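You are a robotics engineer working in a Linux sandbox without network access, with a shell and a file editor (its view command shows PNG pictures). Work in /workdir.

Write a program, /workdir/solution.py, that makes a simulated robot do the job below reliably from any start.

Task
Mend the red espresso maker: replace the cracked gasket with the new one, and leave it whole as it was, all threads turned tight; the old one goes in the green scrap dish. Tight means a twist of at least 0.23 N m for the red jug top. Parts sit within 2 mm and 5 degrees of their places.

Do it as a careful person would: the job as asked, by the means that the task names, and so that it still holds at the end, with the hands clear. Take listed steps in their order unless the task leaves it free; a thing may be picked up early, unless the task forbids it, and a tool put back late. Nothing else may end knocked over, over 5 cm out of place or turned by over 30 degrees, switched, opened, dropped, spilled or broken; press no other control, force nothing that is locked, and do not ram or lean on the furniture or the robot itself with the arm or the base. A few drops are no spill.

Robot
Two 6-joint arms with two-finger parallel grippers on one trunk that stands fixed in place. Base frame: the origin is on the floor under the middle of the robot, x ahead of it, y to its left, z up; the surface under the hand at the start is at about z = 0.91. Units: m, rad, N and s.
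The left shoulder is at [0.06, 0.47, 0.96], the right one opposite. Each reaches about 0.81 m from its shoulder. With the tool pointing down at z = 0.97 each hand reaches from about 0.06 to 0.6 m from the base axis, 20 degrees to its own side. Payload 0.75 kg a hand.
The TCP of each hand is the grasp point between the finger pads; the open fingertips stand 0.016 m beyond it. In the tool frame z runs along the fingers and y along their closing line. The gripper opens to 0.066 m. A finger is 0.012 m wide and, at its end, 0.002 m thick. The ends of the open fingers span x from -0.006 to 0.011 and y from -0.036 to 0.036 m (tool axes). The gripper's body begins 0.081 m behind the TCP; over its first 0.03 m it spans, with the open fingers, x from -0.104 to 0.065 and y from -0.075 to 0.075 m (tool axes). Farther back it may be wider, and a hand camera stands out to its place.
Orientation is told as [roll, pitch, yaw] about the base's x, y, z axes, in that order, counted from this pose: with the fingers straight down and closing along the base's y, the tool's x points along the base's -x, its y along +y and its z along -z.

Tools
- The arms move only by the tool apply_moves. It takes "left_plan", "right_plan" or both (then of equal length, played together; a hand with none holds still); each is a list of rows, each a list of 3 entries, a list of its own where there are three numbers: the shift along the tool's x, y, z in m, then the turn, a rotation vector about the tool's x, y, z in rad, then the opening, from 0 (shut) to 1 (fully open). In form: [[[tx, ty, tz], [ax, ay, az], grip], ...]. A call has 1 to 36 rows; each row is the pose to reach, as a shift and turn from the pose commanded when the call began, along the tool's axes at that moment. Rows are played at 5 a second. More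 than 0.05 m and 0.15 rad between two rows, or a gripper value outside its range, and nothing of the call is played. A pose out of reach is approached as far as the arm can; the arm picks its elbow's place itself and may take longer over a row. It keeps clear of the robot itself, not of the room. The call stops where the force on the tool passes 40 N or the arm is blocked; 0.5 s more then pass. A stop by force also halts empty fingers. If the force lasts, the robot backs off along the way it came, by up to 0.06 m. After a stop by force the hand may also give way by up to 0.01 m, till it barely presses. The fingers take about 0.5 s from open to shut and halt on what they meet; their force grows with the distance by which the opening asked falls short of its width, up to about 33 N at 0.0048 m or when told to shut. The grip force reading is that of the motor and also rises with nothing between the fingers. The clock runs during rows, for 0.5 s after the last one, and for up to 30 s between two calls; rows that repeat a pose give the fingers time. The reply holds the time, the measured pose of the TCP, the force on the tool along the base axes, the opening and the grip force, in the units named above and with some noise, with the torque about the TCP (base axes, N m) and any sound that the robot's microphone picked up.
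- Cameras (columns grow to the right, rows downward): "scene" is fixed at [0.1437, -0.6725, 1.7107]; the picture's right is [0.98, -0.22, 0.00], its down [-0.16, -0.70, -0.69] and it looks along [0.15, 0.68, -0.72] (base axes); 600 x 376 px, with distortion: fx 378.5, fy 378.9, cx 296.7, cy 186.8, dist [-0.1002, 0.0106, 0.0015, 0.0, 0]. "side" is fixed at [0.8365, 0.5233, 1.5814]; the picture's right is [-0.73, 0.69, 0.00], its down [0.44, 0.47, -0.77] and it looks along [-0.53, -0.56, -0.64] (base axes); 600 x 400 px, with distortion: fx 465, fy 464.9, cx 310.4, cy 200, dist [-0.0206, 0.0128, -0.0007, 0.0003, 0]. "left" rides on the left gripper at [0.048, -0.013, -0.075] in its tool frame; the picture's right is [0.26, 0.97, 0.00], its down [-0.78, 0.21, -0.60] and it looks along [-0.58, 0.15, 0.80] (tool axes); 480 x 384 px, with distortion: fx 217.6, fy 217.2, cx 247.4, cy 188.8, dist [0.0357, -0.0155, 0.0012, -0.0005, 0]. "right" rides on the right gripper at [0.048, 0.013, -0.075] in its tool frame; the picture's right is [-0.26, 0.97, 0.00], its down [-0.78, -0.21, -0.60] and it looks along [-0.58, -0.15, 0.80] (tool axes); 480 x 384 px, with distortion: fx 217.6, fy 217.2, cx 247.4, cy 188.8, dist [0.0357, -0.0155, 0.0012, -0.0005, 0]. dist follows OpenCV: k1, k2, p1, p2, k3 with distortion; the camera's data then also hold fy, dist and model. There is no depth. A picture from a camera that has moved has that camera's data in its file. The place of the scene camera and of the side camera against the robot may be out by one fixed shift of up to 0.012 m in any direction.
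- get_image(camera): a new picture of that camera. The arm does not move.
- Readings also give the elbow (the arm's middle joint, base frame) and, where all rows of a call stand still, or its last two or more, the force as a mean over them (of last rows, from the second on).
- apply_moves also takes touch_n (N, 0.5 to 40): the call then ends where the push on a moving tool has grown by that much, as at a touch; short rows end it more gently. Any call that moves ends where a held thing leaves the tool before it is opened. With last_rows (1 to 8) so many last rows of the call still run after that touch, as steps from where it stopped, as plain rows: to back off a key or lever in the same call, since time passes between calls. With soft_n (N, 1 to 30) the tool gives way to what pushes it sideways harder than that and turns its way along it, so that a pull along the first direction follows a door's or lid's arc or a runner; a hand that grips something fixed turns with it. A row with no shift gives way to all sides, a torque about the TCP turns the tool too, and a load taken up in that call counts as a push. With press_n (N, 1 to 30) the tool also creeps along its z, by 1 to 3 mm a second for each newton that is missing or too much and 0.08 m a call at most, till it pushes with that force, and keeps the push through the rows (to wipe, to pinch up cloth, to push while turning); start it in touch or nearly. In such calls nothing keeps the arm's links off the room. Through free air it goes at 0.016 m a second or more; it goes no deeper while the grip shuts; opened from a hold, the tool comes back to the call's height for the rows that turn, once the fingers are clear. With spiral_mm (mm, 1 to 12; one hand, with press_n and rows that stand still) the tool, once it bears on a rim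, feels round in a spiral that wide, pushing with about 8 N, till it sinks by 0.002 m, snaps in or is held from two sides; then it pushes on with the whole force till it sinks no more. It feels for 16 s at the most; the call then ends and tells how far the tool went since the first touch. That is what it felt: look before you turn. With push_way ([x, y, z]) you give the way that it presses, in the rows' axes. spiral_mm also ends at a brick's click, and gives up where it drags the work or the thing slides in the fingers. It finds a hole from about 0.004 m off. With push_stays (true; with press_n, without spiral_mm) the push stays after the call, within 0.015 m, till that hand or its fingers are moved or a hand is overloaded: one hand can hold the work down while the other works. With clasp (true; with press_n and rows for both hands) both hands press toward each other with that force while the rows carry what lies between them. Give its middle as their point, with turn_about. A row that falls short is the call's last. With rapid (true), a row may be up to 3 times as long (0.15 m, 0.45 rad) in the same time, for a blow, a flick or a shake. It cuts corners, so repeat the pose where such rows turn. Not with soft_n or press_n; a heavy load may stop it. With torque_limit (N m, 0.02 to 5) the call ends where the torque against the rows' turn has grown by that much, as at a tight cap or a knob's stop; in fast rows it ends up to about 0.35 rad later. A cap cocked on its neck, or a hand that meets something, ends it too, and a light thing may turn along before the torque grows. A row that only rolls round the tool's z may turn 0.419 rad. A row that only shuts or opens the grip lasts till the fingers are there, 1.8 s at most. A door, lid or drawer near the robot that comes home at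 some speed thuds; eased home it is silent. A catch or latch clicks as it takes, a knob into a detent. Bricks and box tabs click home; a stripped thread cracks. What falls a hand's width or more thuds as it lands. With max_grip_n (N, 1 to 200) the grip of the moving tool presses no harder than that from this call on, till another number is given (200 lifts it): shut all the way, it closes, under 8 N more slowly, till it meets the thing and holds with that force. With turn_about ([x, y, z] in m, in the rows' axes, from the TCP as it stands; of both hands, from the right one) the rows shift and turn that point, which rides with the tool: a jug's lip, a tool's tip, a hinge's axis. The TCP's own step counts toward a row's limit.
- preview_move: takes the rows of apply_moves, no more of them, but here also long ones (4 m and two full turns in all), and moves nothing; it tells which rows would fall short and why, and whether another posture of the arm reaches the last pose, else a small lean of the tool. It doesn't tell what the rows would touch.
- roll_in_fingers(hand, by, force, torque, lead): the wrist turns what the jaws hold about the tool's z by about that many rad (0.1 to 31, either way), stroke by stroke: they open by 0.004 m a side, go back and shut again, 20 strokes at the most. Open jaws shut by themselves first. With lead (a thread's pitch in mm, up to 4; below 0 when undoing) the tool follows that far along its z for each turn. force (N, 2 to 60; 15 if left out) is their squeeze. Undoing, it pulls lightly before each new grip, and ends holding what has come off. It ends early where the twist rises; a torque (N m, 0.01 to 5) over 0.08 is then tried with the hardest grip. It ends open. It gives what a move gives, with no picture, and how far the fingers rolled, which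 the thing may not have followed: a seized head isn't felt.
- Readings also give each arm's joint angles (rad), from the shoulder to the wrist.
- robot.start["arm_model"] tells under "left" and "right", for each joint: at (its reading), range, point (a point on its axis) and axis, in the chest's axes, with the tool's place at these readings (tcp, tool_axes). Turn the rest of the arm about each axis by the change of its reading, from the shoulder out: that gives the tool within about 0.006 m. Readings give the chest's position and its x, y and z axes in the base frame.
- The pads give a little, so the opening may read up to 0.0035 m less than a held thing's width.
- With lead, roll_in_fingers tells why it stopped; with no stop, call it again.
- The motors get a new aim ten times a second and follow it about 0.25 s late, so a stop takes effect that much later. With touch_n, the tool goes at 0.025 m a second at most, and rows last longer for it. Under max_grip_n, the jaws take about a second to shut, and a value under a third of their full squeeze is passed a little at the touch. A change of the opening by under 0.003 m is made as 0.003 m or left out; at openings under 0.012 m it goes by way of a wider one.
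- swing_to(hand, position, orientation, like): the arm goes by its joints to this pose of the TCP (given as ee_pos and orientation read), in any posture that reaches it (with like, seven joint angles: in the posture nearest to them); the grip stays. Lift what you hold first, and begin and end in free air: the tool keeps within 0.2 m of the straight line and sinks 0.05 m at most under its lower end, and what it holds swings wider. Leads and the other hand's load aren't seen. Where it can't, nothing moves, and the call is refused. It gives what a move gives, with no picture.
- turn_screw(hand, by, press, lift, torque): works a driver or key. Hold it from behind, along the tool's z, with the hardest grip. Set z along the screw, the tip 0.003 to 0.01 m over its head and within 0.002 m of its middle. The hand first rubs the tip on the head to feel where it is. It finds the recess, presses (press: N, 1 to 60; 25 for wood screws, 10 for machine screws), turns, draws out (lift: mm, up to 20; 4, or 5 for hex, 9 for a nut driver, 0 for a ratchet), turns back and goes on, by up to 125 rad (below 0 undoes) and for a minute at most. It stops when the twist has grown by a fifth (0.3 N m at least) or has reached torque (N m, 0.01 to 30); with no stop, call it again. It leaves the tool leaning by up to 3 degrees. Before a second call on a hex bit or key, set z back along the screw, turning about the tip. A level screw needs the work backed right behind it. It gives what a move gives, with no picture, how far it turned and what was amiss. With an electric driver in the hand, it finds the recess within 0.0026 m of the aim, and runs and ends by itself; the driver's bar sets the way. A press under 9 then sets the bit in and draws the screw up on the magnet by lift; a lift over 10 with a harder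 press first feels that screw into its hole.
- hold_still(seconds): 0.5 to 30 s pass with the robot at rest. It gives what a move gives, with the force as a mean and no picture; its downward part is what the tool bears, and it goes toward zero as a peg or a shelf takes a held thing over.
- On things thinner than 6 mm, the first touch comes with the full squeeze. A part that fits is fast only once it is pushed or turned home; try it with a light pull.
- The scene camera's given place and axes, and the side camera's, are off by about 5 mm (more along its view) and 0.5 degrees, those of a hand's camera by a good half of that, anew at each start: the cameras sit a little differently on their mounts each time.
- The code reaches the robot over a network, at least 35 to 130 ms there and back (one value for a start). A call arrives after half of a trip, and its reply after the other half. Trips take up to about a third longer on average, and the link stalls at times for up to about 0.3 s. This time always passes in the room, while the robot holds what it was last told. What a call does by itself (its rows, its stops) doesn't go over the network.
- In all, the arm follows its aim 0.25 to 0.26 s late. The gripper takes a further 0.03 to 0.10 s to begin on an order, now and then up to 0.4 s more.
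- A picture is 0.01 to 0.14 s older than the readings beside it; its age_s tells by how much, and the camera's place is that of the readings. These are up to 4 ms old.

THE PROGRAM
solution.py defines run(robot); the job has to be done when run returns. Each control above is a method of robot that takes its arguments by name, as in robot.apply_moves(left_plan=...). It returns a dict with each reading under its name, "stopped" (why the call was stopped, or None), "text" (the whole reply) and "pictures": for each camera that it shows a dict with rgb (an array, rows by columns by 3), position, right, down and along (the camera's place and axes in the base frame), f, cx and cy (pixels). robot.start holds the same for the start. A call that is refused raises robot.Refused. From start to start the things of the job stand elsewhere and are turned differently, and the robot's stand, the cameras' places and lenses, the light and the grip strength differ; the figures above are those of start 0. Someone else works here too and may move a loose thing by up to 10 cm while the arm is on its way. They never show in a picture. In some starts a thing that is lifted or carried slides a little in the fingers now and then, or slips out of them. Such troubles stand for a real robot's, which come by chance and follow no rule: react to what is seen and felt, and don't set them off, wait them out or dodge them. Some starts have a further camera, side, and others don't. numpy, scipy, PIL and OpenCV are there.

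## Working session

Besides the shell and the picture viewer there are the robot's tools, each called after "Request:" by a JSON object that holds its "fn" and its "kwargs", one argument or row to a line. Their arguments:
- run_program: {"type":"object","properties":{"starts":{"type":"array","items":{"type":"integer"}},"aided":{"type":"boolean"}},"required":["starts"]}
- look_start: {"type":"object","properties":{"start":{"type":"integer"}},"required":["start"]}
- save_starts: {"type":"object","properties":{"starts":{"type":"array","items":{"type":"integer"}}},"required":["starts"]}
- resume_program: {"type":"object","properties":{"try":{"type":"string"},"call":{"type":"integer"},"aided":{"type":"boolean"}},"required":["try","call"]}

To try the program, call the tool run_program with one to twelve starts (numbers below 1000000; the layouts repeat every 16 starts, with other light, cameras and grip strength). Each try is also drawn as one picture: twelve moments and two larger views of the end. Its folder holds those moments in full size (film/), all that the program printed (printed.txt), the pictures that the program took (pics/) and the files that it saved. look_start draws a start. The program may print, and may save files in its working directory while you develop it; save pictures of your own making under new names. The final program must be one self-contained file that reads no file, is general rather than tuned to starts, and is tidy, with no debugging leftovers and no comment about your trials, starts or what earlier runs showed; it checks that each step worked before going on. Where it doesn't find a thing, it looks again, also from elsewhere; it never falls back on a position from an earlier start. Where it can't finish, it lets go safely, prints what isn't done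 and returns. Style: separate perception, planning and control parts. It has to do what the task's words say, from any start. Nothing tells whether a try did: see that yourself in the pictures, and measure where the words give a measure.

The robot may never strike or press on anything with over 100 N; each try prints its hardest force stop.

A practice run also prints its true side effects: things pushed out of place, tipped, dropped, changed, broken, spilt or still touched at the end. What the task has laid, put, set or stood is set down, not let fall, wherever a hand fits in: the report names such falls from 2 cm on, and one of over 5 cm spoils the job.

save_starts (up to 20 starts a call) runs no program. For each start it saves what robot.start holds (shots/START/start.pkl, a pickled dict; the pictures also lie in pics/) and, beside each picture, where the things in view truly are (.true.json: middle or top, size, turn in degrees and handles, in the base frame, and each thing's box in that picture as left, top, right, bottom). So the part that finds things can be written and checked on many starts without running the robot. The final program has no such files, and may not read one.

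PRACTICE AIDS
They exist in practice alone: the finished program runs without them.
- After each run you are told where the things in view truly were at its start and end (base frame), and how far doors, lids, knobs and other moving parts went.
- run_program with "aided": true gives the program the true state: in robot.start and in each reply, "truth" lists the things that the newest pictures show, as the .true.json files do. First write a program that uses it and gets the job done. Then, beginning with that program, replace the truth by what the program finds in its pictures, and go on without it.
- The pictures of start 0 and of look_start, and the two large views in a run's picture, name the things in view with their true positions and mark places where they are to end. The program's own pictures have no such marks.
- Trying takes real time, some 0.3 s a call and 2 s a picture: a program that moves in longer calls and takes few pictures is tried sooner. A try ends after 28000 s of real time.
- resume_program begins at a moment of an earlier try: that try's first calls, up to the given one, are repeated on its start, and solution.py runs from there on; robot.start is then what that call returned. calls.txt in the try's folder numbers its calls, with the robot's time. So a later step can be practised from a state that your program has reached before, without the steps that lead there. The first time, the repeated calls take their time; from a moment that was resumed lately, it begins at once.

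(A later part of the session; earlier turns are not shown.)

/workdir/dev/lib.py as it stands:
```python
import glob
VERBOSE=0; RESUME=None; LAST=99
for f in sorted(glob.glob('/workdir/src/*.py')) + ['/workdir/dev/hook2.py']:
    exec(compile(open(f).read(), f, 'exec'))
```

Request:
{"fn": "run_program", "kwargs": {
  "starts": [26,28,2,4,18,19,22,27,37,39,41,46],
  "aided": true
}}

```text
start 26: the program ran to its end; ended at 624 s after 419 calls; force stops 0; side effects: none; picture: runs/053_start26/film.png
truly, at the start (base frame, m): two-cup boiler middle [0.357, 0.094, 0.939], turned -53.0 degrees; new gasket middle [0.445, -0.043, 0.932], turned -115.0 degrees; red jug top middle [0.351, 0.104, 1.013], turned -53.0 degrees; scrap top [0.46, 0.256, 0.914], turned -19.0 degrees; green scrap dish middle [0.46, 0.256, 0.919], turned -19.0 degrees; spares box middle [0.445, -0.043, 0.92], turned -115.0 degrees; kitchen scale tare button middle [0.614, 0.185, 0.929], slid to -0.0 (shut 0.0, open 0.002); espresso cup middle [0.595, -0.27, 0.938], turned 150.0 degrees; pantry cupboard drawer middle [0.49, 0.285, 0.781], slid to 0.0 (shut 0.0, open 0.475)
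truly, at the end (base frame, m): two-cup boiler middle [0.357, 0.095, 0.939], turned -51.0 degrees; new gasket middle [0.357, 0.096, 0.971], turned -33.0 degrees; red jug top middle [0.351, 0.105, 1.013], turned -54.0 degrees; cracked gasket middle [0.46, 0.254, 0.916], turned -119.0 degrees; scrap top [0.46, 0.256, 0.914], turned -19.0 degrees; green scrap dish middle [0.46, 0.256, 0.919], turned -19.0 degrees; espresso cup middle [0.595, -0.27, 0.938], turned 150.0 degrees
truly, parts that move: kitchen scale tare button slides from 0 (shut) to 2 (open) mm: -0 at the start, -0 to -0 on the way, -0 at the end; pantry cupboard drawer slides from 0 (shut) to 475 (open) mm: 0 at the start, 0 to 0 on the way, 0 at the end; top cutlery unit drawer slides from 0 (shut) to 475 (open) mm: 0 at the start, 0 to 0 on the way, 0 at the end; second cutlery unit drawer slides from 0 (shut) to 475 (open) mm: 0 at the start, 0 to 0 on the way, 0 at the end
397 VERDICT True -3.0000
419 == DONE pics 80 1334s

start 28: the program ran to its end; ended at 523 s after 345 calls; force stops 0; side effects: none; picture: runs/053_start28/film.png
truly, at the start (base frame, m): two-cup boiler middle [0.404, -0.144, 0.939], turned -147.0 degrees; new gasket middle [0.372, -0.017, 0.932], turned -110.0 degrees; red jug top middle [0.414, -0.138, 1.013], turned -147.0 degrees; scrap top [0.462, 0.298, 0.914], turned -154.0 degrees; spares box middle [0.372, -0.017, 0.92], turned -110.0 degrees; green scrap dish middle [0.462, 0.298, 0.919], turned -154.0 degrees; espresso cup middle [0.595, -0.27, 0.938], turned 150.0 degrees; kitchen scale tare button middle [0.614, 0.185, 0.929], slid to -0.0 (shut 0.0, open 0.002); top cutlery unit drawer middle [0.49, -0.148, 0.78], slid to 0.0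 (shut 0.0, open 0.475); saucer middle [0.63, -0.09, 0.918], turned -90.0 degrees; saucer middle [0.65, 0.05, 0.918], turned -90.0 degrees
truly, at the end (base frame, m): two-cup boiler middle [0.382, -0.145, 0.939], turned 148.0 degrees; two-cup funnel middle [0.382, -0.145, 0.944], turned 147.0 degrees; new gasket middle [0.382, -0.146, 0.971], turned -123.0 degrees; filter plate middle [0.317, -0.253, 0.913], turned 145.0 degrees; red jug top middle [0.445, -0.263, 0.963], turned -156.0 degrees; cracked gasket middle [0.461, 0.297, 0.916], turned -62.0 degrees; scrap top [0.462, 0.298, 0.914], turned -154.0 degrees; spares box middle [0.372, -0.017, 0.92], turned -110.0 degrees; espresso cup middle [0.595, -0.27, 0.938], turned 150.0 degrees; saucer middle [0.63, -0.09, 0.918], turned -90.0 degrees; teaspoon middle [0.68, -0.175, 0.917], turned 5.0 degrees; saucer middle [0.65, 0.05, 0.918], turned -90.0 degrees; green scrap dish middle [0.462, 0.298, 0.919], turned -154.0 degrees; espresso cup middle [0.7, -0.28, 0.938], turned 110.0 degrees; kitchen scale tare button middle [0.614, 0.185, 0.929], slid to -0.0 (shut 0.0, open 0.002); mug middle [0.81, -0.06, 0.957], turned -140.0 degrees
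truly, parts that move: kitchen scale tare button slides from 0 (shut) to 2 (open) mm: -0 at the start, -0 to -0 on the way, -0 at the end; top cutlery unit drawer slides from 0 (shut) to 475 (open) mm: 0 at the start, 0 to 0 on the way, 0 at the end; pantry cupboard drawer slides from 0 (shut) to 475 (open) mm: 0 at the start, 0 to 0 on the way, 0 at the end; second cutlery unit drawer slides from 0 (shut) to 475 (open) mm: 0 at the start, 0 to 0 on the way, 0 at the end
245 SETBACK the new gasket does not lie in its seat
265 SETBACK the new gasket does not lie in its seat
284 SETBACK the new gasket does not lie in its seat
305 SETBACK the new gasket does not lie in its seat
324 SETBACK the new gasket does not lie in its seat
345 SETBACK the new gasket does not lie in its seat
345 == TROUBLE the new gasket does not lie in its seat
  File "solution.py", line 2603, in run
    say('== STEP', k, what, 'pics', ROBOT.pics, '%.0fs' % (time.time() - t0), 'clock', job.link.readings['clock']); save(job, 'state%d.pkl' % k); job.persist(step)
                                                                                                                                                  ~~~~~~~~~~~^^^^^^
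  File "solution.py", line 2479, in persist
    raise Trouble(str(setback))

start 2: the program ran to its end; ended at 618 s after 415 calls; force stops 0; side effects: none; picture: runs/053_start2/film.png
truly, at the start (base frame, m): two-cup boiler middle [0.358, 0.191, 0.939], turned -116.0 degrees; new gasket middle [0.386, -0.037, 0.932], turned -52.0 degrees; red jug top middle [0.363, 0.201, 1.013], turned -116.0 degrees; scrap top [0.364, 0.348, 0.914], turned -105.0 degrees; green scrap dish middle [0.364, 0.348, 0.919], turned -105.0 degrees; kitchen scale tare button middle [0.614, 0.185, 0.929], slid to -0.0 (shut 0.0, open 0.002); espresso cup middle [0.595, -0.27, 0.938], turned 150.0 degrees; pantry cupboard drawer middle [0.49, 0.285, 0.781], slid to 0.0 (shut 0.0, open 0.475); spares box middle [0.386, -0.037, 0.92], turned -52.0 degrees
truly, at the end (base frame, m): two-cup boiler middle [0.357, 0.193, 0.939], turned -113.0 degrees; new gasket middle [0.357, 0.193, 0.971], turned 13.0 degrees; red jug top middle [0.362, 0.203, 1.013], turned -115.0 degrees; cracked gasket middle [0.365, 0.347, 0.916], turned -145.0 degrees; scrap top [0.364, 0.348, 0.914], turned -105.0 degrees; green scrap dish middle [0.364, 0.348, 0.919], turned -105.0 degrees; espresso cup middle [0.595, -0.27, 0.938], turned 150.0 degrees
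truly, parts that move: kitchen scale tare button slides from 0 (shut) to 2 (open) mm: -0 at the start, -0 to -0 on the way, -0 at the end; pantry cupboard drawer slides from 0 (shut) to 475 (open) mm: 0 at the start, 0 to 0 on the way, 0 at the end; top cutlery unit drawer slides from 0 (shut) to 475 (open) mm: 0 at the start, 0 to 0 on the way, 0 at the end; second cutlery unit drawer slides from 0 (shut) to 475 (open) mm: 0 at the start, 0 to 0 on the way, 0 at the end
146 STOPPED stopped in row 8 (left hand): the held thing left the tool; the commanded pose is now the measured one
155 STOPPED stopped in row 6 (left hand): the held thing left the tool; the commanded pose is now the measured one
396 VERDICT True -2.0000
415 == DONE pics 77 1305s

start 4: the program ran to its end; ended at 647 s after 425 calls; force stops 0; side effects: none; picture: runs/053_start4/film.png
truly, at the start (base frame, m): two-cup boiler middle [0.355, 0.215, 0.939], turned -54.0 degrees; new gasket middle [0.316, -0.045, 0.932], turned -87.0 degrees; red jug top middle [0.348, 0.224, 1.013], turned -54.0 degrees; scrap top [0.393, 0.355, 0.914], turned -74.0 degrees; green scrap dish middle [0.393, 0.355, 0.919], turned -74.0 degrees; espresso cup middle [0.595, -0.27, 0.938], turned 150.0 degrees; pantry cupboard drawer middle [0.49, 0.285, 0.781], slid to 0.0 (shut 0.0, open 0.475)
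truly, at the end (base frame, m): two-cup boiler middle [0.355, 0.215, 0.939], turned -52.0 degrees; new gasket middle [0.356, 0.215, 0.971], turned 52.0 degrees; red jug top middle [0.349, 0.225, 1.013], turned -55.0 degrees; cracked gasket middle [0.393, 0.355, 0.916], turned -159.0 degrees; scrap top [0.393, 0.355, 0.914], turned -74.0 degrees; green scrap dish middle [0.393, 0.355, 0.919], turned -74.0 degrees; espresso cup middle [0.595, -0.27, 0.938], turned 150.0 degrees
truly, parts that move: pantry cupboard drawer slides from 0 (shut) to 475 (open) mm: 0 at the start, 0 to 0 on the way, 0 at the end; kitchen scale tare button slides from 0 (shut) to 2 (open) mm: -0 at the start, -0 to -0 on the way, -0 at the end; top cutlery unit drawer slides from 0 (shut) to 475 (open) mm: 0 at the start, 0 to 0 on the way, 0 at the end; second cutlery unit drawer slides from 0 (shut) to 475 (open) mm: 0 at the start, 0 to 0 on the way, 0 at the end
165 STOPPED stopped in row 6 (left hand): the held thing left the tool; the commanded pose is now the measured one
404 VERDICT True -3.0000
425 == DONE pics 76 1339s

start 18: the program ran to its end; ended at 698 s after 455 calls; force stops 0; side effects: none; picture: runs/053_start18/film.png
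truly, at the start (base frame, m): two-cup boiler middle [0.358, 0.191, 0.939], turned -116.0 degrees; new gasket middle [0.386, -0.037, 0.932], turned -52.0 degrees; red jug top middle [0.363, 0.201, 1.013], turned -116.0 degrees; scrap top [0.364, 0.348, 0.914], turned -105.0 degrees; green scrap dish middle [0.364, 0.348, 0.919], turned -105.0 degrees; espresso cup middle [0.595, -0.27, 0.938], turned 150.0 degrees
truly, at the end (base frame, m): two-cup boiler middle [0.356, 0.192, 0.939], turned -117.0 degrees; new gasket middle [0.357, 0.192, 0.971], turned -74.0 degrees; red jug top middle [0.362, 0.202, 1.013], turned -116.0 degrees; cracked gasket middle [0.366, 0.348, 0.916], turned -65.0 degrees; scrap top [0.364, 0.348, 0.914], turned -105.0 degrees; green scrap dish middle [0.364, 0.348, 0.919], turned -105.0 degrees; espresso cup middle [0.595, -0.27, 0.938], turned 150.0 degrees
truly, parts that move: pantry cupboard drawer slides from 0 (shut) to 475 (open) mm: 0 at the start, 0 to 0 on the way, 0 at the end; kitchen scale tare button slides from 0 (shut) to 2 (open) mm: -0 at the start, -0 to -0 on the way, -0 at the end; top cutlery unit drawer slides from 0 (shut) to 475 (open) mm: 0 at the start, 0 to 0 on the way, 0 at the end; second cutlery unit drawer slides from 0 (shut) to 475 (open) mm: 0 at the start, 0 to 0 on the way, 0 at the end
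89 SETBACK the jug does not come off
437 VERDICT True 1.0000
455 == DONE pics 88 1511s

start 19: the program ran to its end; ended at 997 s after 677 calls; force stops 0; side effects: none; picture: runs/053_start19/film.png
truly, at the start (base frame, m): two-cup boiler middle [0.451, 0.159, 0.939], turned -105.0 degrees; new gasket middle [0.334, 0.035, 0.932], turned -101.0 degrees; red jug top middle [0.454, 0.17, 1.013], turned -105.0 degrees; scrap top [0.463, 0.33, 0.914], turned 15.0 degrees; green scrap dish middle [0.463, 0.33, 0.919], turned 15.0 degrees; spares box middle [0.334, 0.035, 0.92], turned -101.0 degrees; kitchen scale tare button middle [0.614, 0.235, 0.929], slid to -0.0 (shut 0.0, open 0.002); pantry cupboard drawer middle [0.49, 0.335, 0.781], slid to 0.0 (shut 0.0, open 0.475); espresso cup middle [0.595, -0.22, 0.938], turned 150.0 degrees
truly, at the end (base frame, m): two-cup boiler middle [0.451, 0.16, 0.939], turned -105.0 degrees; new gasket middle [0.451, 0.16, 0.971], turned -55.0 degrees; red jug top middle [0.454, 0.171, 1.013], turned -106.0 degrees; cracked gasket middle [0.463, 0.328, 0.916], turned -111.0 degrees; scrap top [0.463, 0.33, 0.914], turned 15.0 degrees; green scrap dish middle [0.463, 0.33, 0.919], turned 15.0 degrees; pantry cupboard drawer middle [0.49, 0.335, 0.781], slid to 0.0 (shut 0.0, open 0.475)
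truly, parts that move: kitchen scale tare button slides from 0 (shut) to 2 (open) mm: -0 at the start, -0 to -0 on the way, -0 at the end; pantry cupboard drawer slides from 0 (shut) to 475 (open) mm: 0 at the start, 0 to 0 on the way, 0 at the end; top cutlery unit drawer slides from 0 (shut) to 475 (open) mm: 0 at the start, 0 to 0 on the way, 0 at the end; second cutlery unit drawer slides from 0 (shut) to 475 (open) mm: 0 at the start, 0 to 0 on the way, 0 at the end
150 STOPPED stopped in row 4 (left hand): the held thing left the tool; the commanded pose is now the measured one
282 STOPPED stopped in row 12 (left hand): the held thing left the tool; the commanded pose is now the measured one
285 SETBACK the jug is not where it was
422 VERDICT False -5.0000
422 NOT SEALED
657 VERDICT True -1.0000
677 == DONE pics 117 2087s

start 22: the program ran to its end; ended at 632 s after 424 calls; force stops 0; side effects: none; picture: runs/053_start22/film.png
truly, at the start (base frame, m): two-cup boiler middle [0.346, 0.201, 0.939], turned -146.0 degrees; new gasket middle [0.325, 0.072, 0.932], turned -80.0 degrees; red jug top middle [0.355, 0.207, 1.013], turned -146.0 degrees; scrap top [0.339, 0.379, 0.914], turned 178.0 degrees; green scrap dish middle [0.339, 0.379, 0.919], turned 178.0 degrees; kitchen scale tare button middle [0.614, 0.285, 0.929], slid to -0.0 (shut 0.0, open 0.002); pantry cupboard drawer middle [0.49, 0.385, 0.781], slid to 0.0 (shut 0.0, open 0.475); spares box middle [0.325, 0.072, 0.92], turned -80.0 degrees; kitchen scale middle [0.7, 0.34, 0.919], turned -90.0 degrees
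truly, at the end (base frame, m): two-cup boiler middle [0.345, 0.201, 0.939], turned -148.0 degrees; new gasket middle [0.345, 0.201, 0.971], turned -31.0 degrees; red jug top middle [0.355, 0.207, 1.013], turned -146.0 degrees; cracked gasket middle [0.34, 0.378, 0.916], turned -175.0 degrees; scrap top [0.339, 0.379, 0.914], turned 178.0 degrees; green scrap dish middle [0.339, 0.379, 0.919], turned 178.0 degrees; pantry cupboard drawer middle [0.49, 0.385, 0.781], slid to 0.0 (shut 0.0, open 0.475); spares box middle [0.326, 0.072, 0.92], turned -80.0 degrees
truly, parts that move: kitchen scale tare button slides from 0 (shut) to 2 (open) mm: -0 at the start, -0 to -0 on the way, -0 at the end; pantry cupboard drawer slides from 0 (shut) to 475 (open) mm: 0 at the start, 0 to 0 on the way, 0 at the end; top cutlery unit drawer slides from 0 (shut) to 475 (open) mm: 0 at the start, 0 to 0 on the way, 0 at the end; second cutlery unit drawer slides from 0 (shut) to 475 (open) mm: 0 at the start, 0 to 0 on the way, 0 at the end
146 STOPPED stopped in row 3 (left hand): the held thing left the tool; the commanded pose is now the measured one
402 VERDICT True 2.0000
424 == DONE pics 82 1356s

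start 27: the program ran to its end; ended at 951 s after 640 calls; force stops 0; side effects: none; picture: runs/053_start27/film.png
truly, at the start (base frame, m): two-cup boiler middle [0.363, 0.39, 0.939], turned -139.0 degrees; new gasket middle [0.381, 0.019, 0.932], turned -79.0 degrees; red jug top middle [0.372, 0.398, 1.013], turned -139.0 degrees; scrap top [0.367, 0.252, 0.914], turned 97.0 degrees; green scrap dish middle [0.367, 0.252, 0.919], turned 97.0 degrees; spares box middle [0.381, 0.019, 0.92], turned -79.0 degrees; kitchen scale tare button middle [0.614, 0.235, 0.929], slid to -0.0 (shut 0.0, open 0.002); pantry cupboard drawer middle [0.49, 0.335, 0.781], slid to 0.0 (shut 0.0, open 0.475); espresso cup middle [0.595, -0.22, 0.938], turned 150.0 degrees
truly, at the end (base frame, m): two-cup boiler middle [0.362, 0.391, 0.939], turned -132.0 degrees; new gasket middle [0.363, 0.39, 0.971], turned -46.0 degrees; red jug top middle [0.371, 0.398, 1.013], turned -138.0 degrees; cracked gasket middle [0.368, 0.252, 0.916], turned -160.0 degrees; scrap top [0.367, 0.252, 0.914], turned 97.0 degrees; green scrap dish middle [0.367, 0.252, 0.919], turned 97.0 degrees; pantry cupboard drawer middle [0.49, 0.335, 0.781], slid to 0.0 (shut 0.0, open 0.475)
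truly, parts that move: kitchen scale tare button slides from 0 (shut) to 2 (open) mm: -0 at the start, -0 to -0 on the way, -0 at the end; pantry cupboard drawer slides from 0 (shut) to 475 (open) mm: 0 at the start, 0 to 0 on the way, 0 at the end; top cutlery unit drawer slides from 0 (shut) to 475 (open) mm: 0 at the start, 0 to 0 on the way, 0 at the end; second cutlery unit drawer slides from 0 (shut) to 475 (open) mm: 0 at the start, 0 to 0 on the way, 0 at the end
395 VERDICT False -9.0000
395 NOT SEALED
621 VERDICT False -7.0000
The jug is turned as far as it goes, but it does not feel sealed.
640 == DONE pics 115 2181s

start 37: the program ran to its end; ended at 1038 s after 693 calls; force stops 0; side effects: none; picture: runs/053_start37/film.png
truly, at the start (base frame, m): two-cup boiler middle [0.356, 0.046, 0.939], turned -94.0 degrees; new gasket middle [0.435, -0.077, 0.932], turned -87.0 degrees; red jug top middle [0.357, 0.058, 1.013], turned -94.0 degrees; scrap top [0.461, 0.187, 0.914], turned -12.0 degrees; spares box middle [0.435, -0.077, 0.92], turned -87.0 degrees; green scrap dish middle [0.461, 0.187, 0.919], turned -12.0 degrees; kitchen scale tare button middle [0.614, 0.135, 0.929], slid to -0.0 (shut 0.0, open 0.002); saucer middle [0.63, -0.14, 0.918], turned -90.0 degrees; pantry cupboard drawer middle [0.49, 0.235, 0.781], slid to 0.0 (shut 0.0, open 0.475); top cutlery unit drawer middle [0.49, -0.198, 0.78], slid to 0.0 (shut 0.0, open 0.475)
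truly, at the end (base frame, m): two-cup boiler middle [0.356, 0.047, 0.939], turned -50.0 degrees; new gasket middle [0.356, 0.048, 0.971], turned 15.0 degrees; red jug top middle [0.357, 0.059, 1.012], turned -95.0 degrees; cracked gasket middle [0.461, 0.187, 0.916], turned -124.0 degrees; scrap top [0.461, 0.187, 0.914], turned -12.0 degrees; green scrap dish middle [0.461, 0.187, 0.919], turned -12.0 degrees; espresso cup middle [0.595, -0.32, 0.938], turned 150.0 degrees
truly, parts that move: kitchen scale tare button slides from 0 (shut) to 2 (open) mm: -0 at the start, -0 to -0 on the way, -0 at the end; pantry cupboard drawer slides from 0 (shut) to 475 (open) mm: 0 at the start, 0 to 0 on the way, 0 at the end; top cutlery unit drawer slides from 0 (shut) to 475 (open) mm: 0 at the start, 0 to 0 on the way, 0 at the end; second cutlery unit drawer slides from 0 (shut) to 475 (open) mm: 0 at the start, 0 to 0 on the way, 0 at the end
424 VERDICT False 0.0000
424 NOT SEALED
666 VERDICT False -46.0000
The jug is turned as far as it goes, but it does not feel sealed.
693 == DONE pics 116 2256s

start 39: the program ran to its end; ended at 1039 s after 686 calls; force stops 0; side effects: none; picture: runs/053_start39/film.png
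truly, at the start (base frame, m): two-cup boiler middle [0.421, 0.177, 0.939], turned -100.0 degrees; new gasket middle [0.447, -0.022, 0.932], turned -92.0 degrees; red jug top middle [0.423, 0.188, 1.013], turned -100.0 degrees; scrap top [0.556, 0.311, 0.914], turned -101.0 degrees; green scrap dish middle [0.556, 0.311, 0.919], turned -101.0 degrees; spares box middle [0.447, -0.022, 0.92], turned -92.0 degrees; pantry cupboard drawer middle [0.54, 0.235, 0.781], slid to 0.0 (shut 0.0, open 0.475); kitchen scale tare button middle [0.664, 0.135, 0.929], slid to -0.0 (shut 0.0, open 0.002); espresso cup middle [0.645, -0.32, 0.938], turned 150.0 degrees
truly, at the end (base frame, m): two-cup boiler middle [0.422, 0.177, 0.939], turned -52.0 degrees; new gasket middle [0.423, 0.178, 0.971], turned 38.0 degrees; red jug top middle [0.424, 0.189, 1.012], turned -102.0 degrees; cracked gasket middle [0.558, 0.312, 0.916], turned -173.0 degrees; scrap top [0.556, 0.311, 0.914], turned -101.0 degrees; green scrap dish middle [0.556, 0.311, 0.919], turned -101.0 degrees
truly, parts that move: pantry cupboard drawer slides from 0 (shut) to 475 (open) mm: 0 at the start, 0 to 0 on the way, 0 at the end; kitchen scale tare button slides from 0 (shut) to 2 (open) mm: -0 at the start, -0 to -0 on the way, -0 at the end; top cutlery unit drawer slides from 0 (shut) to 475 (open) mm: 0 at the start, 0 to 0 on the way, 0 at the end
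376 VERDICT False -2.0000
376 NOT SEALED
451 SETBACK the jug does not come off
664 VERDICT False -50.0000
The jug is turned as far as it goes, but it does not feel sealed.
686 == DONE pics 120 2361s

start 41: the program ran to its end; ended at 639 s after 437 calls; force stops 0; side effects: none; picture: runs/053_start41/film.png
truly, at the start (base frame, m): two-cup boiler middle [0.398, 0.24, 0.939], turned -145.0 degrees; new gasket middle [0.511, -0.094, 0.932], turned -99.0 degrees; red jug top middle [0.407, 0.247, 1.013], turned -145.0 degrees; scrap top [0.521, 0.389, 0.914], turned -106.0 degrees; green scrap dish middle [0.521, 0.389, 0.919], turned -106.0 degrees; espresso cup middle [0.645, -0.32, 0.938], turned 150.0 degrees
truly, at the end (base frame, m): two-cup boiler middle [0.398, 0.241, 0.939], turned -146.0 degrees; new gasket middle [0.398, 0.24, 0.971], turned -95.0 degrees; red jug top middle [0.407, 0.247, 1.013], turned -146.0 degrees; cracked gasket middle [0.522, 0.388, 0.916], turned -99.0 degrees; scrap top [0.521, 0.389, 0.914], turned -106.0 degrees; green scrap dish middle [0.521, 0.389, 0.919], turned -106.0 degrees
truly, parts that move: kitchen scale tare button slides from 0 (shut) to 2 (open) mm: -0 at the start, -0 to -0 on the way, -0 at the end; top cutlery unit drawer slides from 0 (shut) to 475 (open) mm: 0 at the start, 0 to 0 on the way, 0 at the end; pantry cupboard drawer slides from 0 (shut) to 475 (open) mm: 0 at the start, 0 to 0 on the way, 0 at the end; second cutlery unit drawer slides from 0 (shut) to 475 (open) mm: 0 at the start, 0 to 0 on the way, 0 at the end
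301 STOPPED stopped in row 16 (left hand): the held thing left the tool; the commanded pose is now the measured one
304 SETBACK the jug is not where it was
417 VERDICT True 0.0000
437 == DONE pics 84 1325s

start 46: the program ran to its end; ended at 706 s after 446 calls; force stops 0; side effects: none; picture: runs/053_start46/film.png
truly, at the start (base frame, m): two-cup boiler middle [0.406, 0.102, 0.939], turned -99.0 degrees; new gasket middle [0.387, -0.057, 0.932], turned -70.0 degrees; red jug top middle [0.408, 0.113, 1.013], turned -99.0 degrees; scrap top [0.509, 0.399, 0.914], turned -81.0 degrees; green scrap dish middle [0.509, 0.399, 0.919], turned -81.0 degrees; spares box middle [0.387, -0.057, 0.92], turned -70.0 degrees; kitchen scale tare button middle [0.614, 0.185, 0.929], slid to -0.0 (shut 0.0, open 0.002); espresso cup middle [0.595, -0.27, 0.938], turned 150.0 degrees; pantry cupboard drawer middle [0.49, 0.285, 0.781], slid to 0.0 (shut 0.0, open 0.475)
truly, at the end (base frame, m): two-cup boiler middle [0.405, 0.102, 0.939], turned -100.0 degrees; new gasket middle [0.406, 0.101, 0.971], turned -49.0 degrees; red jug top middle [0.408, 0.113, 1.013], turned -101.0 degrees; cracked gasket middle [0.51, 0.401, 0.916], turned -74.0 degrees; scrap top [0.509, 0.399, 0.914], turned -81.0 degrees; green scrap dish middle [0.509, 0.399, 0.919], turned -81.0 degrees; espresso cup middle [0.595, -0.27, 0.938], turned 150.0 degrees
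truly, parts that move: kitchen scale tare button slides from 0 (shut) to 2 (open) mm: -0 at the start, -0 to -0 on the way, -0 at the end; pantry cupboard drawer slides from 0 (shut) to 475 (open) mm: 0 at the start, 0 to 0 on the way, 0 at the end; top cutlery unit drawer slides from 0 (shut) to 475 (open) mm: 0 at the start, 0 to 0 on the way, 0 at the end; second cutlery unit drawer slides from 0 (shut) to 475 (open) mm: 0 at the start, 0 to 0 on the way, 0 at the end
116 SETBACK the jug does not come off
136 SETBACK the jug has moved
427 VERDICT True -1.0000
446 == DONE pics 88 1509s
```

```bash
cd /workdir; awk '$1>=200' runs/053_start28/log.txt | cut -c1-220 | head -80; cat dev/vw.py
```

```text
204 == STEP 4 fit the new gasket pics 42 640s clock 311.1000
204 carry new gasket right True (384.7 -149.4 h62.5 t0.0 y-10)
233 centre 0.0564
242 centre 0.0564
245 SETBACK the new gasket does not lie in its seat
253 centre 0.0564
262 centre 0.0562
265 SETBACK the new gasket does not lie in its seat
272 centre 0.0562
281 centre 0.0562
284 SETBACK the new gasket does not lie in its seat
292 centre 0.0562
302 centre 0.0562
305 SETBACK the new gasket does not lie in its seat
312 centre 0.0562
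321 centre 0.0562
324 SETBACK the new gasket does not lie in its seat
332 centre 0.0562
342 centre 0.0562
345 SETBACK the new gasket does not lie in its seat
345 == TROUBLE the new gasket does not lie in its seat
345 TIME 1064 cpu 54 {'swing_to': 151, 'get_image': 106, 'apply_moves': 736}
exec(open('/workdir/dev/lib.py').read())
def rundir(run): return sorted(glob.glob('/workdir/runs/%s*' % run), key=len)[0]
def views(run, lo=0, hi=1e9):
    import os
    if os.path.exists(rundir(run) + '/views.pkl'): return fetch(rundir(run) + '/views.pkl')
    f, out = open(rundir(run) + '/views.pk', 'rb'), []
    while f.peek(1):
        d = pickle.load(f)
        if lo <= d['d']['n'] <= hi: out.append(from_plain(d, {}))
    return out
def state(run, k='X'): return fetch(rundir(run) + '/state%s.pkl' % k)
def draw(v, sets=(), scale=2, crop=None, gamma=0.7):
    im = (255 * (v.rgb / 255.) ** gamma).astype(np.uint8)
    im = cv2.resize(im, None, fx=scale, fy=scale, interpolation=cv2.INTER_CUBIC)
    for pts, col in sets:
        for u in v.project(np.asarray(pts).reshape(-1, 3)):
            if abs(u).max() < 5000: cv2.circle(im, tuple(((u + 0.5) * scale - 0.5).round().astype(int).tolist()), 1, col, -1)
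    if crop is not None:
        c = ((v.project(crop[0]) + 0.5) * scale).astype(int); h = crop[1]
        im = cv2.copyMakeBorder(im, 2 * h, 2 * h, 2 * h, 2 * h, cv2.BORDER_CONSTANT)[c[1] + h:c[1] + 3 * h, c[0] + h:c[0] + 3 * h].copy()
    cv2.putText(im, '%s %s' % (getattr(v, 'n', ''), v.camera), (4, 14), 0, 0.5, (255, 255, 0), 1)
    return im
def sheet(ims, cols, out='/workdir/pics/m.png'):
    h = max(i.shape[0] for i in ims); w = max(i.shape[1] for i in ims)
    M = np.zeros((h * ((len(ims) + cols - 1) // cols), w * cols, 3), np.uint8)
    for k, i in enumerate(ims): M[k // cols * h:k // cols * h + i.shape[0], k % cols * w:k % cols * w + i.shape[1]] = i
    cv2.imwrite(out, M[..., ::-1])
if __name__ == '__main__' and len(sys.argv) > 2 and sys.argv[0].endswith('vw.py'):
    lo, hi = int(sys.argv[2]), int(sys.argv[3]); vs = [v for v in views(sys.argv[1], lo, hi) if lo <= v.n <= hi]
    sheet([draw(v, scale=float(sys.argv[4]) if len(sys.argv) > 4 else 1) for v in vs], min(len(vs), int(sys.argv[5]) if len(sys.argv) > 5 else 4))
```

```bash
cd /workdir; cat src/c_things.py
```

```text
# ----------------------------------------------------------------------------
# Perception: the things of the job
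# ----------------------------------------------------------------------------

# The espresso maker's measures. The jug's frame lies where the boiler's foot is while the two are screwed together,
# with x toward the handle.
RED_PROFILE = [(0.0293 + 0.0077 * share, 0.0705 + 0.0605 * share) for share in np.linspace(0, 1, 13)] + [
    (0.0260, 0.1358), (0.0150, 0.1398)]
KNOB_HEIGHT, COLLAR_HEIGHT = 0.1525, 0.049
HANDLE_LINE = np.array([[0.044, 0, 0.122], [0.050, 0, 0.122], [0.056, 0, 0.120], [0.061, 0, 0.115],
                        [0.063, 0, 0.108], [0.063, 0, 0.100], [0.063, 0, 0.092], [0.063, 0, 0.084]])
SPOUT_LINE = np.array([[-0.039, 0, 0.128], [-0.042, 0, 0.128], [-0.044, 0, 0.129], [-0.039, 0, 0.123]])


def purity(view, channel, least_light=0.0):
    """By how much one of red, green and blue outweighs the two others."""
    colour = view.colour
    return (colour[..., channel] - np.delete(colour, channel, 2).max(2)) / (colour.sum(2).clip(least_light) + 0.25)


def redness(view):
    return purity(view, 0)


def pixels_of(mask):
    return np.argwhere(mask)[:, ::-1].astype(float)


def in_work_area(place):
    return 0.2 < place[0] < 0.72 and -0.5 < place[1] < 0.62


def silhouette(view, pose, profile):
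    """Outline of a convex turned shape: its points in the shape's frame, their pixels and outward normals."""
    points = np.vstack([circle(radius, height, 96) for radius, height in profile])
    local = view.pose.inward(pose.outward(points))
    if local[:, 2].min() < 0.01:
        return points[:0], np.zeros((0, 2)), np.zeros((0, 2))
    flat = (local[:, :2] / local[:, 2:] * 200).astype(np.float32)
    corners = points[cv2.convexHull(flat, returnPoints=False).ravel()]
    corners = np.vstack([corners, corners[:1]])
    way = np.r_[0, np.cumsum(np.linalg.norm(np.diff(view.project(pose.outward(corners)), axis=0), axis=1))]
    marks = np.linspace(0, way[-1], 110, endpoint=False)
    points = np.stack([np.interp(marks, way, corners[:, k]) for k in range(3)], 1)
    pixels = view.project(pose.outward(points))
    along = unit(np.roll(pixels, -1, 0) - np.roll(pixels, 1, 0))
    normals = np.c_[along[:, 1], -along[:, 0]]
    return points, pixels, normals * np.sign(((pixels - pixels.mean(0)) * normals).sum())


def fit_edges(view, guess, spread, find_edges, reaches, free_size=False, pivot=None):
    """Fits a thing's pose to edges. find_edges(view, pose, size, reach) gives model points, the pixels where their
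    edges were found, the edges' normals and how many were sought. Gives pose, size and the share that fits."""
    spread = np.r_[np.maximum(spread, 1e-6), 0.03 if free_size else 1e-6]
    step, share = np.zeros(7), 0.0

    def moved(step):
        return guess.swung(guess.p if pivot is None else pivot, step[3:6]).shifted(step[:3])

    for reach in reaches:
        points, pixels, normals, sought = find_edges(view, moved(step), 1 + step[6], reach)
        if len(points) < 12:
            return guess, 1.0, 0.0

        def misfit(scaled):
            shown = view.project(moved(scaled * spread).outward(points * (1 + scaled[6] * spread[6])))
            return np.r_[((shown - pixels) * normals).sum(1) / 0.6, scaled]

        def loss(squares):
            width = np.r_[np.full(len(points), max(1.0, reach / 3) ** 2), np.full(7, 1e6)]
            damping = 1 / (1 + squares / width)
            return np.array([-width * np.log(damping), damping, -damping ** 2 / width])

        fit = least_squares(misfit, step / spread, loss=loss, max_nfev=20)
        step, share = fit.x * spread, (np.abs(fit.fun[:-7]) < 2.0).sum() / sought
    return moved(step), 1 + step[6], float(share)


def jug_edges(view, pose, size, reach):
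    points, pixels, normals = silhouette(view, pose, np.array(RED_PROFILE) * size)
    if not len(points):
        return points, pixels, normals, 0
    image = purity(view, 0, 1.3)
    if reach > 5:
        image = 2 * np.clip(image - 0.02, 0, 0.1)
    hidden = (view.sample(finger_mask(view), pose.outward(points)) > 0) | (points[:, 2] < 0.076)
    offset, fall, inner, outer = strongest_fall(image, pixels, normals, reach, 1.5)
    pixels = pixels + offset[:, None] * normals
    sought = view.inside(pixels, 3) & ~hidden
    good = sought & (fall > 0.05) & (outer < 0.6 * inner)
    return points[good] / size, pixels[good], 0.6 * normals[good], max(int(sought.sum()), 40)


def spot_jug(view, lift=0.0):
    """Rough place of the upright jug from the red patch in one picture, or None."""
    mask = cv2.morphologyEx((redness(view) > 0.17).astype(np.uint8), cv2.MORPH_CLOSE, disc(2))
    for blob in blobs(mask, 40)[:3]:
        middle = pixels_of(blob).mean(0)
        if view.rays(middle)[2] * (COUNTER + 0.108 + lift - view.pose.p[2]) <= 0:
            continue
        place = view.at_height(middle, 0.108 + lift)
        if in_work_area(place):
            pose = upright(place[0], place[1], lift)
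            outline = silhouette(view, pose, RED_PROFILE)[1]
            if len(outline) and 0.25 < blob.sum() / cv2.contourArea(outline.astype(np.float32)) < 1.8:
                return pose
    return None


def handle_yaw(view, pose):
    """The turn of the jug about its own axis that best puts its handle on a dark band and its spout on red."""
    angles = np.radians(np.arange(0, 360, 2.0))
    score = 0.15 * (np.cos(angles) > 0.99)
    across = np.array([[0, -0.003, 0], [0, 0, 0], [0, 0.003, 0]])
    handle = (HANDLE_LINE[:, None] + across).reshape(-1, 3)
    body = np.zeros(view.light.shape, np.uint8)
    cv2.fillConvexPoly(body, silhouette(view, pose, RED_PROFILE)[1].round().astype(np.int32), 1)
    red = np.clip(redness(view) / 0.2, 0, 1)
    dark = np.clip((0.65 - view.colour.max(2)) / 0.3, 0, 1) * (1 - red) * np.clip(1 - blueness(view), 0, 1)
    distance = norm(pose.outward([0, 0, 0.11]) - view.pose.p)
    broad = cv2.morphologyEx(dark, cv2.MORPH_OPEN, disc(math.ceil(0.011 * view.focal[0] / distance)))
    signs = ((handle, dark - 0.5 - 0.5 * broad, False), (SPOUT_LINE, 0.6 * (red - 0.5), True))
    fingers = finger_mask(view)
    for k, angle in enumerate(angles):
        for line, image, like_body in signs:
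            points = pose.spun(angle).outward(line)
            behind = np.linalg.norm(points - view.pose.p, axis=1) > distance
            hidden = (view.sample(fingers, points) > 0) | (view.sample(body, points) > 0) & (behind | like_body)
            score[k] += (view.sample(image, points) * (view.shows(points) & ~hidden)).mean()
    score = np.convolve(np.r_[score[-2:], score, score[:2]], np.ones(5) / 5, "valid")
    return pose.spun(angles[score.argmax()])


def find_jug(view, guess):
    """The upright jug at about the height of the guess: near it, or else wherever the view shows it. None if it isn't seen."""
    for rough in filter(None, (guess, spot_jug(view, guess.height if guess else 0.0))):
        jug, _, share = fit_edges(view, Pose(rough.p, (guess or rough).R), [0.01, 0.01, 0.002, 0, 0, 0], jug_edges,
                                  (25, 15, 8, 4, 3))
        if share > 0.6:
            return handle_yaw(view, jug)
    return None


def finger_mask(view):
    """Where a hand's own fingers may stand in its picture."""
    mask = np.zeros(view.light.shape, np.uint8)
    if view.camera in HANDS:
        corners = np.array([[0.0105, 0.0, 0.018], [-0.0015, -0.0005, 0.017], [-0.0285, 0.007, -0.060],
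                            [0.0175, 0.0165, -0.018], [0.0245, 0.001, -0.035], [0.0245, 0.030, -0.035],
                            [0.0245, 0.003, -0.060], [0.0245, 0.030, -0.060]])
        for side in (-1, 1):
            local = view.mount.inward((corners + [0, view.opening / 2, 0]) * [1, side, 1])
            flat = local[:, :2] / np.maximum(local[:, 2:], 0.005) * view.focal + view.centre
            cv2.fillConvexPoly(mask, cv2.convexHull(flat.round().astype(np.int32)), 1)
        mask = cv2.dilate(mask, disc(2))
    return mask


# The filter plate and the funnel's floor have rings of holes. The plate's frame lies in its perforated floor.
HOLES = np.vstack([circle(ring, 0.0, 6 * ring) for ring in range(1, 6)])
PLATE_SPACING, FUNNEL_SPACING = 0.00383, 0.00362
FUNNEL_FLOOR, LIP_HEIGHT, LIP_RADIUS = 0.036, 0.061, 0.021


def plane_view(view, image, pose, half, step):
    """The image as it would look on the xy plane of a pose; rows run along its y."""
    x, y = np.meshgrid(*[np.arange(-round(half / step), round(half / step) + 1) * step] * 2)
    points = pose.outward(np.stack([x, y, np.zeros_like(x)], -1))
    pixels = view.project(points).astype(np.float32)
    flat = cv2.remap(image, pixels[..., 0], pixels[..., 1], cv2.INTER_CUBIC, borderMode=cv2.BORDER_REPLICATE)
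    return flat, view.shows(points) & (cv2.remap(finger_mask(view), pixels[..., 0], pixels[..., 1], 0) == 0)


def hole_pattern(view, pose, half, step):
    grey, valid = plane_view(view, np.log(view.rgb.mean(2).astype(np.float32) + 0.1 * view.level), pose, half, step)
    dark = cv2.GaussianBlur(grey, (0, 0), 0.0013 / step) - cv2.GaussianBlur(grey, (0, 0), 0.0004 / step)
    return np.clip(dark, -0.05, 0.12) * valid, valid


def spot_holes(view, guess, reach, spacing, sizes):
    """The rough pose of the rings of holes, in about the plane of the guess, and how well they match there."""
    step = 0.0005
    pattern = hole_pattern(view, guess, reach + 0.022, step)[0]
    energy = np.sqrt(cv2.blur(pattern ** 2, (70, 70))[44:-44, 44:-44].clip(0) + 0.01 ** 2) * 70
    best = (guess, 0.0)
    for size in sizes:
        for yaw in np.radians(np.arange(0, 60, 4.0)):
            stencil = np.zeros((89, 89), np.float32)
            for hole in HOLES @ turn(UP * yaw).T * spacing * size / step + 44:
                cv2.circle(stencil, (int(hole[0] * 16), int(hole[1] * 16)), 14, 1.0, -1, cv2.LINE_8, 4)
            stencil = cv2.GaussianBlur(stencil, (0, 0), 1.0) - cv2.GaussianBlur(stencil, (0, 0), 2.6)
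            _, score, _, corner = cv2.minMaxLoc(cv2.matchTemplate(pattern, stencil / norm(stencil), cv2.TM_CCORR) / energy)
            if score > best[1]:
                place = guess.outward(np.r_[(np.array(corner) + 44 - len(pattern) // 2) * step, 0])
                best = (Pose(view.pose.p + (place - view.pose.p) / size, guess.R @ turn(UP * yaw)), score)
    return best


def hole_edges(view, pose, holes, least):
    """Where the holes are seen, each given twice: for its column and for its row."""
    step = 0.00025
    pattern, valid = hole_pattern(view, pose, 0.024, step)
    places = holes[:, :2]
    window = np.stack(np.mgrid[-6:7, -6:7], -1).reshape(-1, 2) * step
    window = window[np.linalg.norm(window, axis=1) < 0.0016]
    sought = map_coordinates(valid.astype(np.uint8), places.T[::-1] / step + len(pattern) // 2, order=0) > 0
    for _ in range(3):
        around = (places[:, None] + window) / step + len(pattern) // 2
        weight = np.maximum(map_coordinates(pattern, [around[..., 1], around[..., 0]], order=1), 0) ** 2
        places = places + weight @ window / (weight.sum(1, keepdims=True) + 1e-9)
    good = sought & (weight.max(1) > 0.015 ** 2)
    pixels = view.project(pose.outward(np.c_[places, np.zeros(len(places))][good]))
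    return (np.repeat(holes[good], 2, 0), np.repeat(pixels, 2, 0), np.tile(2 * np.eye(2), (good.sum(), 1)),
            2 * max(int(sought.sum()), least))


def find_plate(view, guess, reach):
    """The filter plate's full pose, or None."""
    def edges(view, pose, size, reach):
        return hole_edges(view, pose, HOLES * PLATE_SPACING, 45)

    pose, score = spot_holes(view, guess, reach, PLATE_SPACING, (0.96, 1.0, 1.04))
    if score < 0.35:
        return None
    pose, _, share = fit_edges(view, pose, np.repeat([0.005, 0.15], 3), edges, (3, 3, 3))
    return pose if share > 0.6 else None


def find_funnel(view, boiler, reach):
    """The open boiler's pose, by the holes that are seen through its funnel's mouth; or None."""
    def edges(view, pose, size, reach):
        holes, eye = HOLES * FUNNEL_SPACING, pose.inward(view.pose.p)
        crossings = holes + (eye - holes) * (LIP_HEIGHT - FUNNEL_FLOOR) / eye[2]
        return hole_edges(view, pose, holes[np.linalg.norm(crossings[:, :2], axis=1) < LIP_RADIUS - 0.0015], 25)

    pose, score = spot_holes(view, boiler.shifted(UP * FUNNEL_FLOOR), reach, FUNNEL_SPACING, (1.0,))
    if score < 0.2:
        return None
    pose, _, share = fit_edges(view, pose, [0.003, 0.003, 0, 0, 0, 0.1], edges, (3, 3))
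    return upright(pose.p[0], pose.p[1], 0, boiler.yaw) if share > 0.6 else None


# A gasket's frame lies in its upper face. Its rims, as the camera sees them: radius, height, and whether the wall at
# that rim faces the camera.
RING_OUTER, RING_INNER, RING_THICKNESS = 0.0285, 0.0230, 0.0035
RING_RIMS = ((RING_OUTER, 0.0, False), (RING_OUTER, -RING_THICKNESS, True), (RING_INNER, 0.0, False), (0.0237, 0.0, True))
ASKEW, RING_FIT = 0.06, 0.55


def brownness(view):
    return 2 * (view.colour[..., 0] - view.colour[..., 2])


def whiteness(view):
    return view.colour.min(2)


def spot_ring(view, image, guess, reach):
    """A gasket's rough pose in the plane of the guess: a ring that stands out in the image nearly all round."""
    step, half = 0.001, 36
    flat, valid = plane_view(view, image, guess, reach + half * step, step)
    flat, valid = cv2.GaussianBlur(flat, (0, 0), 0.8), valid.astype(np.float32)
    size = len(flat) - 2 * half

    def at(source, radius, angle):
        x, y = (half + round(radius / step * along) for along in heading(angle)[:2])
        return source[y:y + size, x:x + size]

    total, count = np.zeros((size, size), np.float32), np.zeros((size, size), np.float32)
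    for angle in np.linspace(0, 2 * math.pi, 48, endpoint=False):
        inner, middle, outer = (at(flat, radius, angle) for radius in (0.019, 0.0257, 0.0325))
        shown = at(valid, 0.019, angle) * at(valid, 0.0325, angle)
        total += shown * np.clip((middle - np.maximum(inner, outer)) / 0.15, -1, 1)
        count += shown
    _, score, _, corner = cv2.minMaxLoc(cv2.GaussianBlur(total / np.maximum(count, 30), (0, 0), 0.8))
    place = guess.outward(np.r_[(np.array(corner) - size // 2) * step, 0])
    return Pose(place, guess.R) if score > 0.3 else None


def rim_edges(view, image, pose, rim, reach):
    radius, height, facing = rim
    points = circle(radius, height, 90)
    walls = unit(points * [1, 1, 0]) * (1 if radius == RING_OUTER else -1)
    chosen = ((walls * unit(pose.inward(view.pose.p) - points)).sum(1) > 0) == facing
    points, walls = points[chosen], walls[chosen]
    pixels = view.project(pose.outward(points))
    along = unit(view.project(pose.outward(points + 1e-4 * np.cross(UP, walls))) - pixels)
    normals = np.c_[along[:, 1], -along[:, 0]]
    normals *= np.sign(((view.project(pose.outward(points + 1e-4 * walls)) - pixels) * normals).sum(1))[:, None]
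    offset, fall = strongest_fall(image, pixels, normals, reach, 1.25)[:2]
    pixels = pixels + offset[:, None] * normals
    sought = view.inside(pixels, 3) & (view.sample(finger_mask(view), pose.outward(points)) == 0)
    good = sought & (fall > 0.06)
    return points[good], pixels[good], normals[good], int(sought.sum())


def fit_ring(view, shade, guess, spread, reaches, pivot=None):
    """A gasket's pose close to the guess, and the share of its rims that fit. shade gives the image in which it stands out."""
    images = [shade(view)] * 3 + [view.light / view.level]

    def edges(view, pose, size, reach):
        points, pixels, normals, sought = zip(*(rim_edges(view, image, pose, rim, reach) for image, rim in zip(images, RING_RIMS)))
        return np.vstack(points), np.vstack(pixels), np.vstack(normals), max(sum(sought), 80)

    pose, _, share = fit_edges(view, guess, spread, edges, reaches, pivot=pivot)
    return pose, share


def find_ring(view, shade, guess, reach):
    """A gasket's pose within reach of the guess, or None. Low down it counts as level unless it is clearly askew."""
    rough = spot_ring(view, shade(view), guess, reach)
    if rough is None:
        return None
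    first = max(2.5, 0.003 * view.focal[0] / norm(rough.p - view.pose.p))
    askew, askew_share = fit_ring(view, shade, rough, [0.005, 0.005, 0.005, 0.15, 0.15, 0], (first, first, 2.5, 2))
    level, level_share = max((fit_ring(view, shade, levelled(start), [0.005, 0.005, 0.003, 0, 0, 0], (2.5, 2.5, 2))
                              for start in (rough, askew)), key=lambda fit: fit[1])
    if askew.tilt > ASKEW and askew_share > max(RING_FIT, level_share + (0.06 if askew.height < 0.05 else -0.05)):
        return askew
    return level if level_share > RING_FIT else None


def greenness(view):
    return purity(view, 1) / 0.03 - 0.7


def blueness(view):
    """High for a true blue, and not for teal."""
    red, green, blue = np.moveaxis(view.colour, 2, 0)
    return np.minimum(blue - green, 2 * blue - 3 * green + red) / (view.colour.sum(2) + 0.25) / 0.04 - 1


# Coloured blocks: colour, length, width, height.
BLOCKS = {"dish": (greenness, 0.110, 0.100, 0.018), "box": (blueness, 0.085, 0.038, 0.020)}


def find_block(views, name):
    """The pose of the green dish or the blue box, anywhere on the counter; None if it isn't seen."""
    shade, length, width, height = BLOCKS[name]
    step, plane = 0.003, upright(0.45, 0.05, 0.7 * height)
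    votes = 0.0
    for view in views:
        share = np.clip(shade(view), 0, 1)
        votes = votes + np.stack([np.multiply(*plane_view(view, image.astype(np.float32), plane, 0.6, step))
                                  for image in (share, view.bare_counter() * (1 - share))])
    x, y = np.meshgrid(*[np.arange(-32, 33) * step] * 2)
    coloured, bare = votes / np.maximum(votes.sum(0), 1)
    best = (0.4, None)
    for yaw in np.radians(np.arange(0, 180, 6)):
        along, across = x * math.cos(yaw) + y * math.sin(yaw), y * math.cos(yaw) - x * math.sin(yaw)
        beyond = np.maximum(np.abs(along) - length / 2, np.abs(across) - width / 2)
        inner, rim = ((part / part.sum()).astype(np.float32) for part in (beyond < 0, (beyond > 0.002) & (beyond < 0.015)))
        score = cv2.filter2D(coloured, -1, inner - rim) - 0.5 * cv2.filter2D(bare, -1, inner)
        score[:, round((0.6 + 0.72 - plane.p[0]) / step):] = 0
        _, value, _, corner = cv2.minMaxLoc(score)
        if value > best[0]:
            best = (value, upright(*(plane.p[:2] + np.array(corner) * step - 0.6), 0, yaw))
    return best[1]


# The boiler's frame lies in its foot, with x where the handle points when the jug is tight. The valve is on its y.
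VALVE = np.array([0.0, 0.035, 0.025])


def valve_yaw(view, boiler):
    """The boiler turned so that its brass valve is where the view shows it, or None."""
    colour = view.colour
    brass = (colour[..., :2].min(2) - colour[..., 2]) / (colour.sum(2) + 0.25) * (finger_mask(view) == 0)
    angles = np.radians(np.arange(0, 360, 0.5))
    patch = VALVE + np.array([[x, y, z] for x in (-0.002, 0, 0.002) for y in (-0.001, 0.001) for z in (-0.002, 0, 0.002)])
    points = boiler.outward(np.array([patch @ turn(UP * angle).T for angle in angles]))
    facing = np.cos(angles + boiler.yaw + math.pi / 2 - bearing(view.pose.p - boiler.p)) > 0.3
    score = (view.sample(brass, points) * view.shows(points)).mean(1) * facing
    if score.max() < 0.03:
        return None
    offsets = wrapped(angles - angles[score.argmax()])
    weight = np.maximum(score - 0.5 * score.max(), 0) * (np.abs(offsets) < 0.25)
    return boiler.spun(angles[score.argmax()] + weight @ offsets / weight.sum())


def stays_behind(before, after, boiler):
    """Whether the boiler's foot looks the same in two views from the side."""
    toward = bearing(before.pose.p - boiler.p)
    wall = np.array([[boiler.p + (0.0385 - 0.15 * height) * heading(toward + angle) + UP * height
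                      for angle in np.linspace(-1.3, 1.3, 40)] for height in np.arange(-0.008, 0.036, 0.001)])
    wall = wall[:, np.all(before.sample(finger_mask(before), wall) == 0, 0)]

    def pattern(view):
        light = view.sample(np.log(view.light + 0.1 * view.level), wall)
        return unit((light - light.mean(0)).ravel())

    say("likeness", float(pattern(before) @ pattern(after)))
    return pattern(before) @ pattern(after) > 0.85
```

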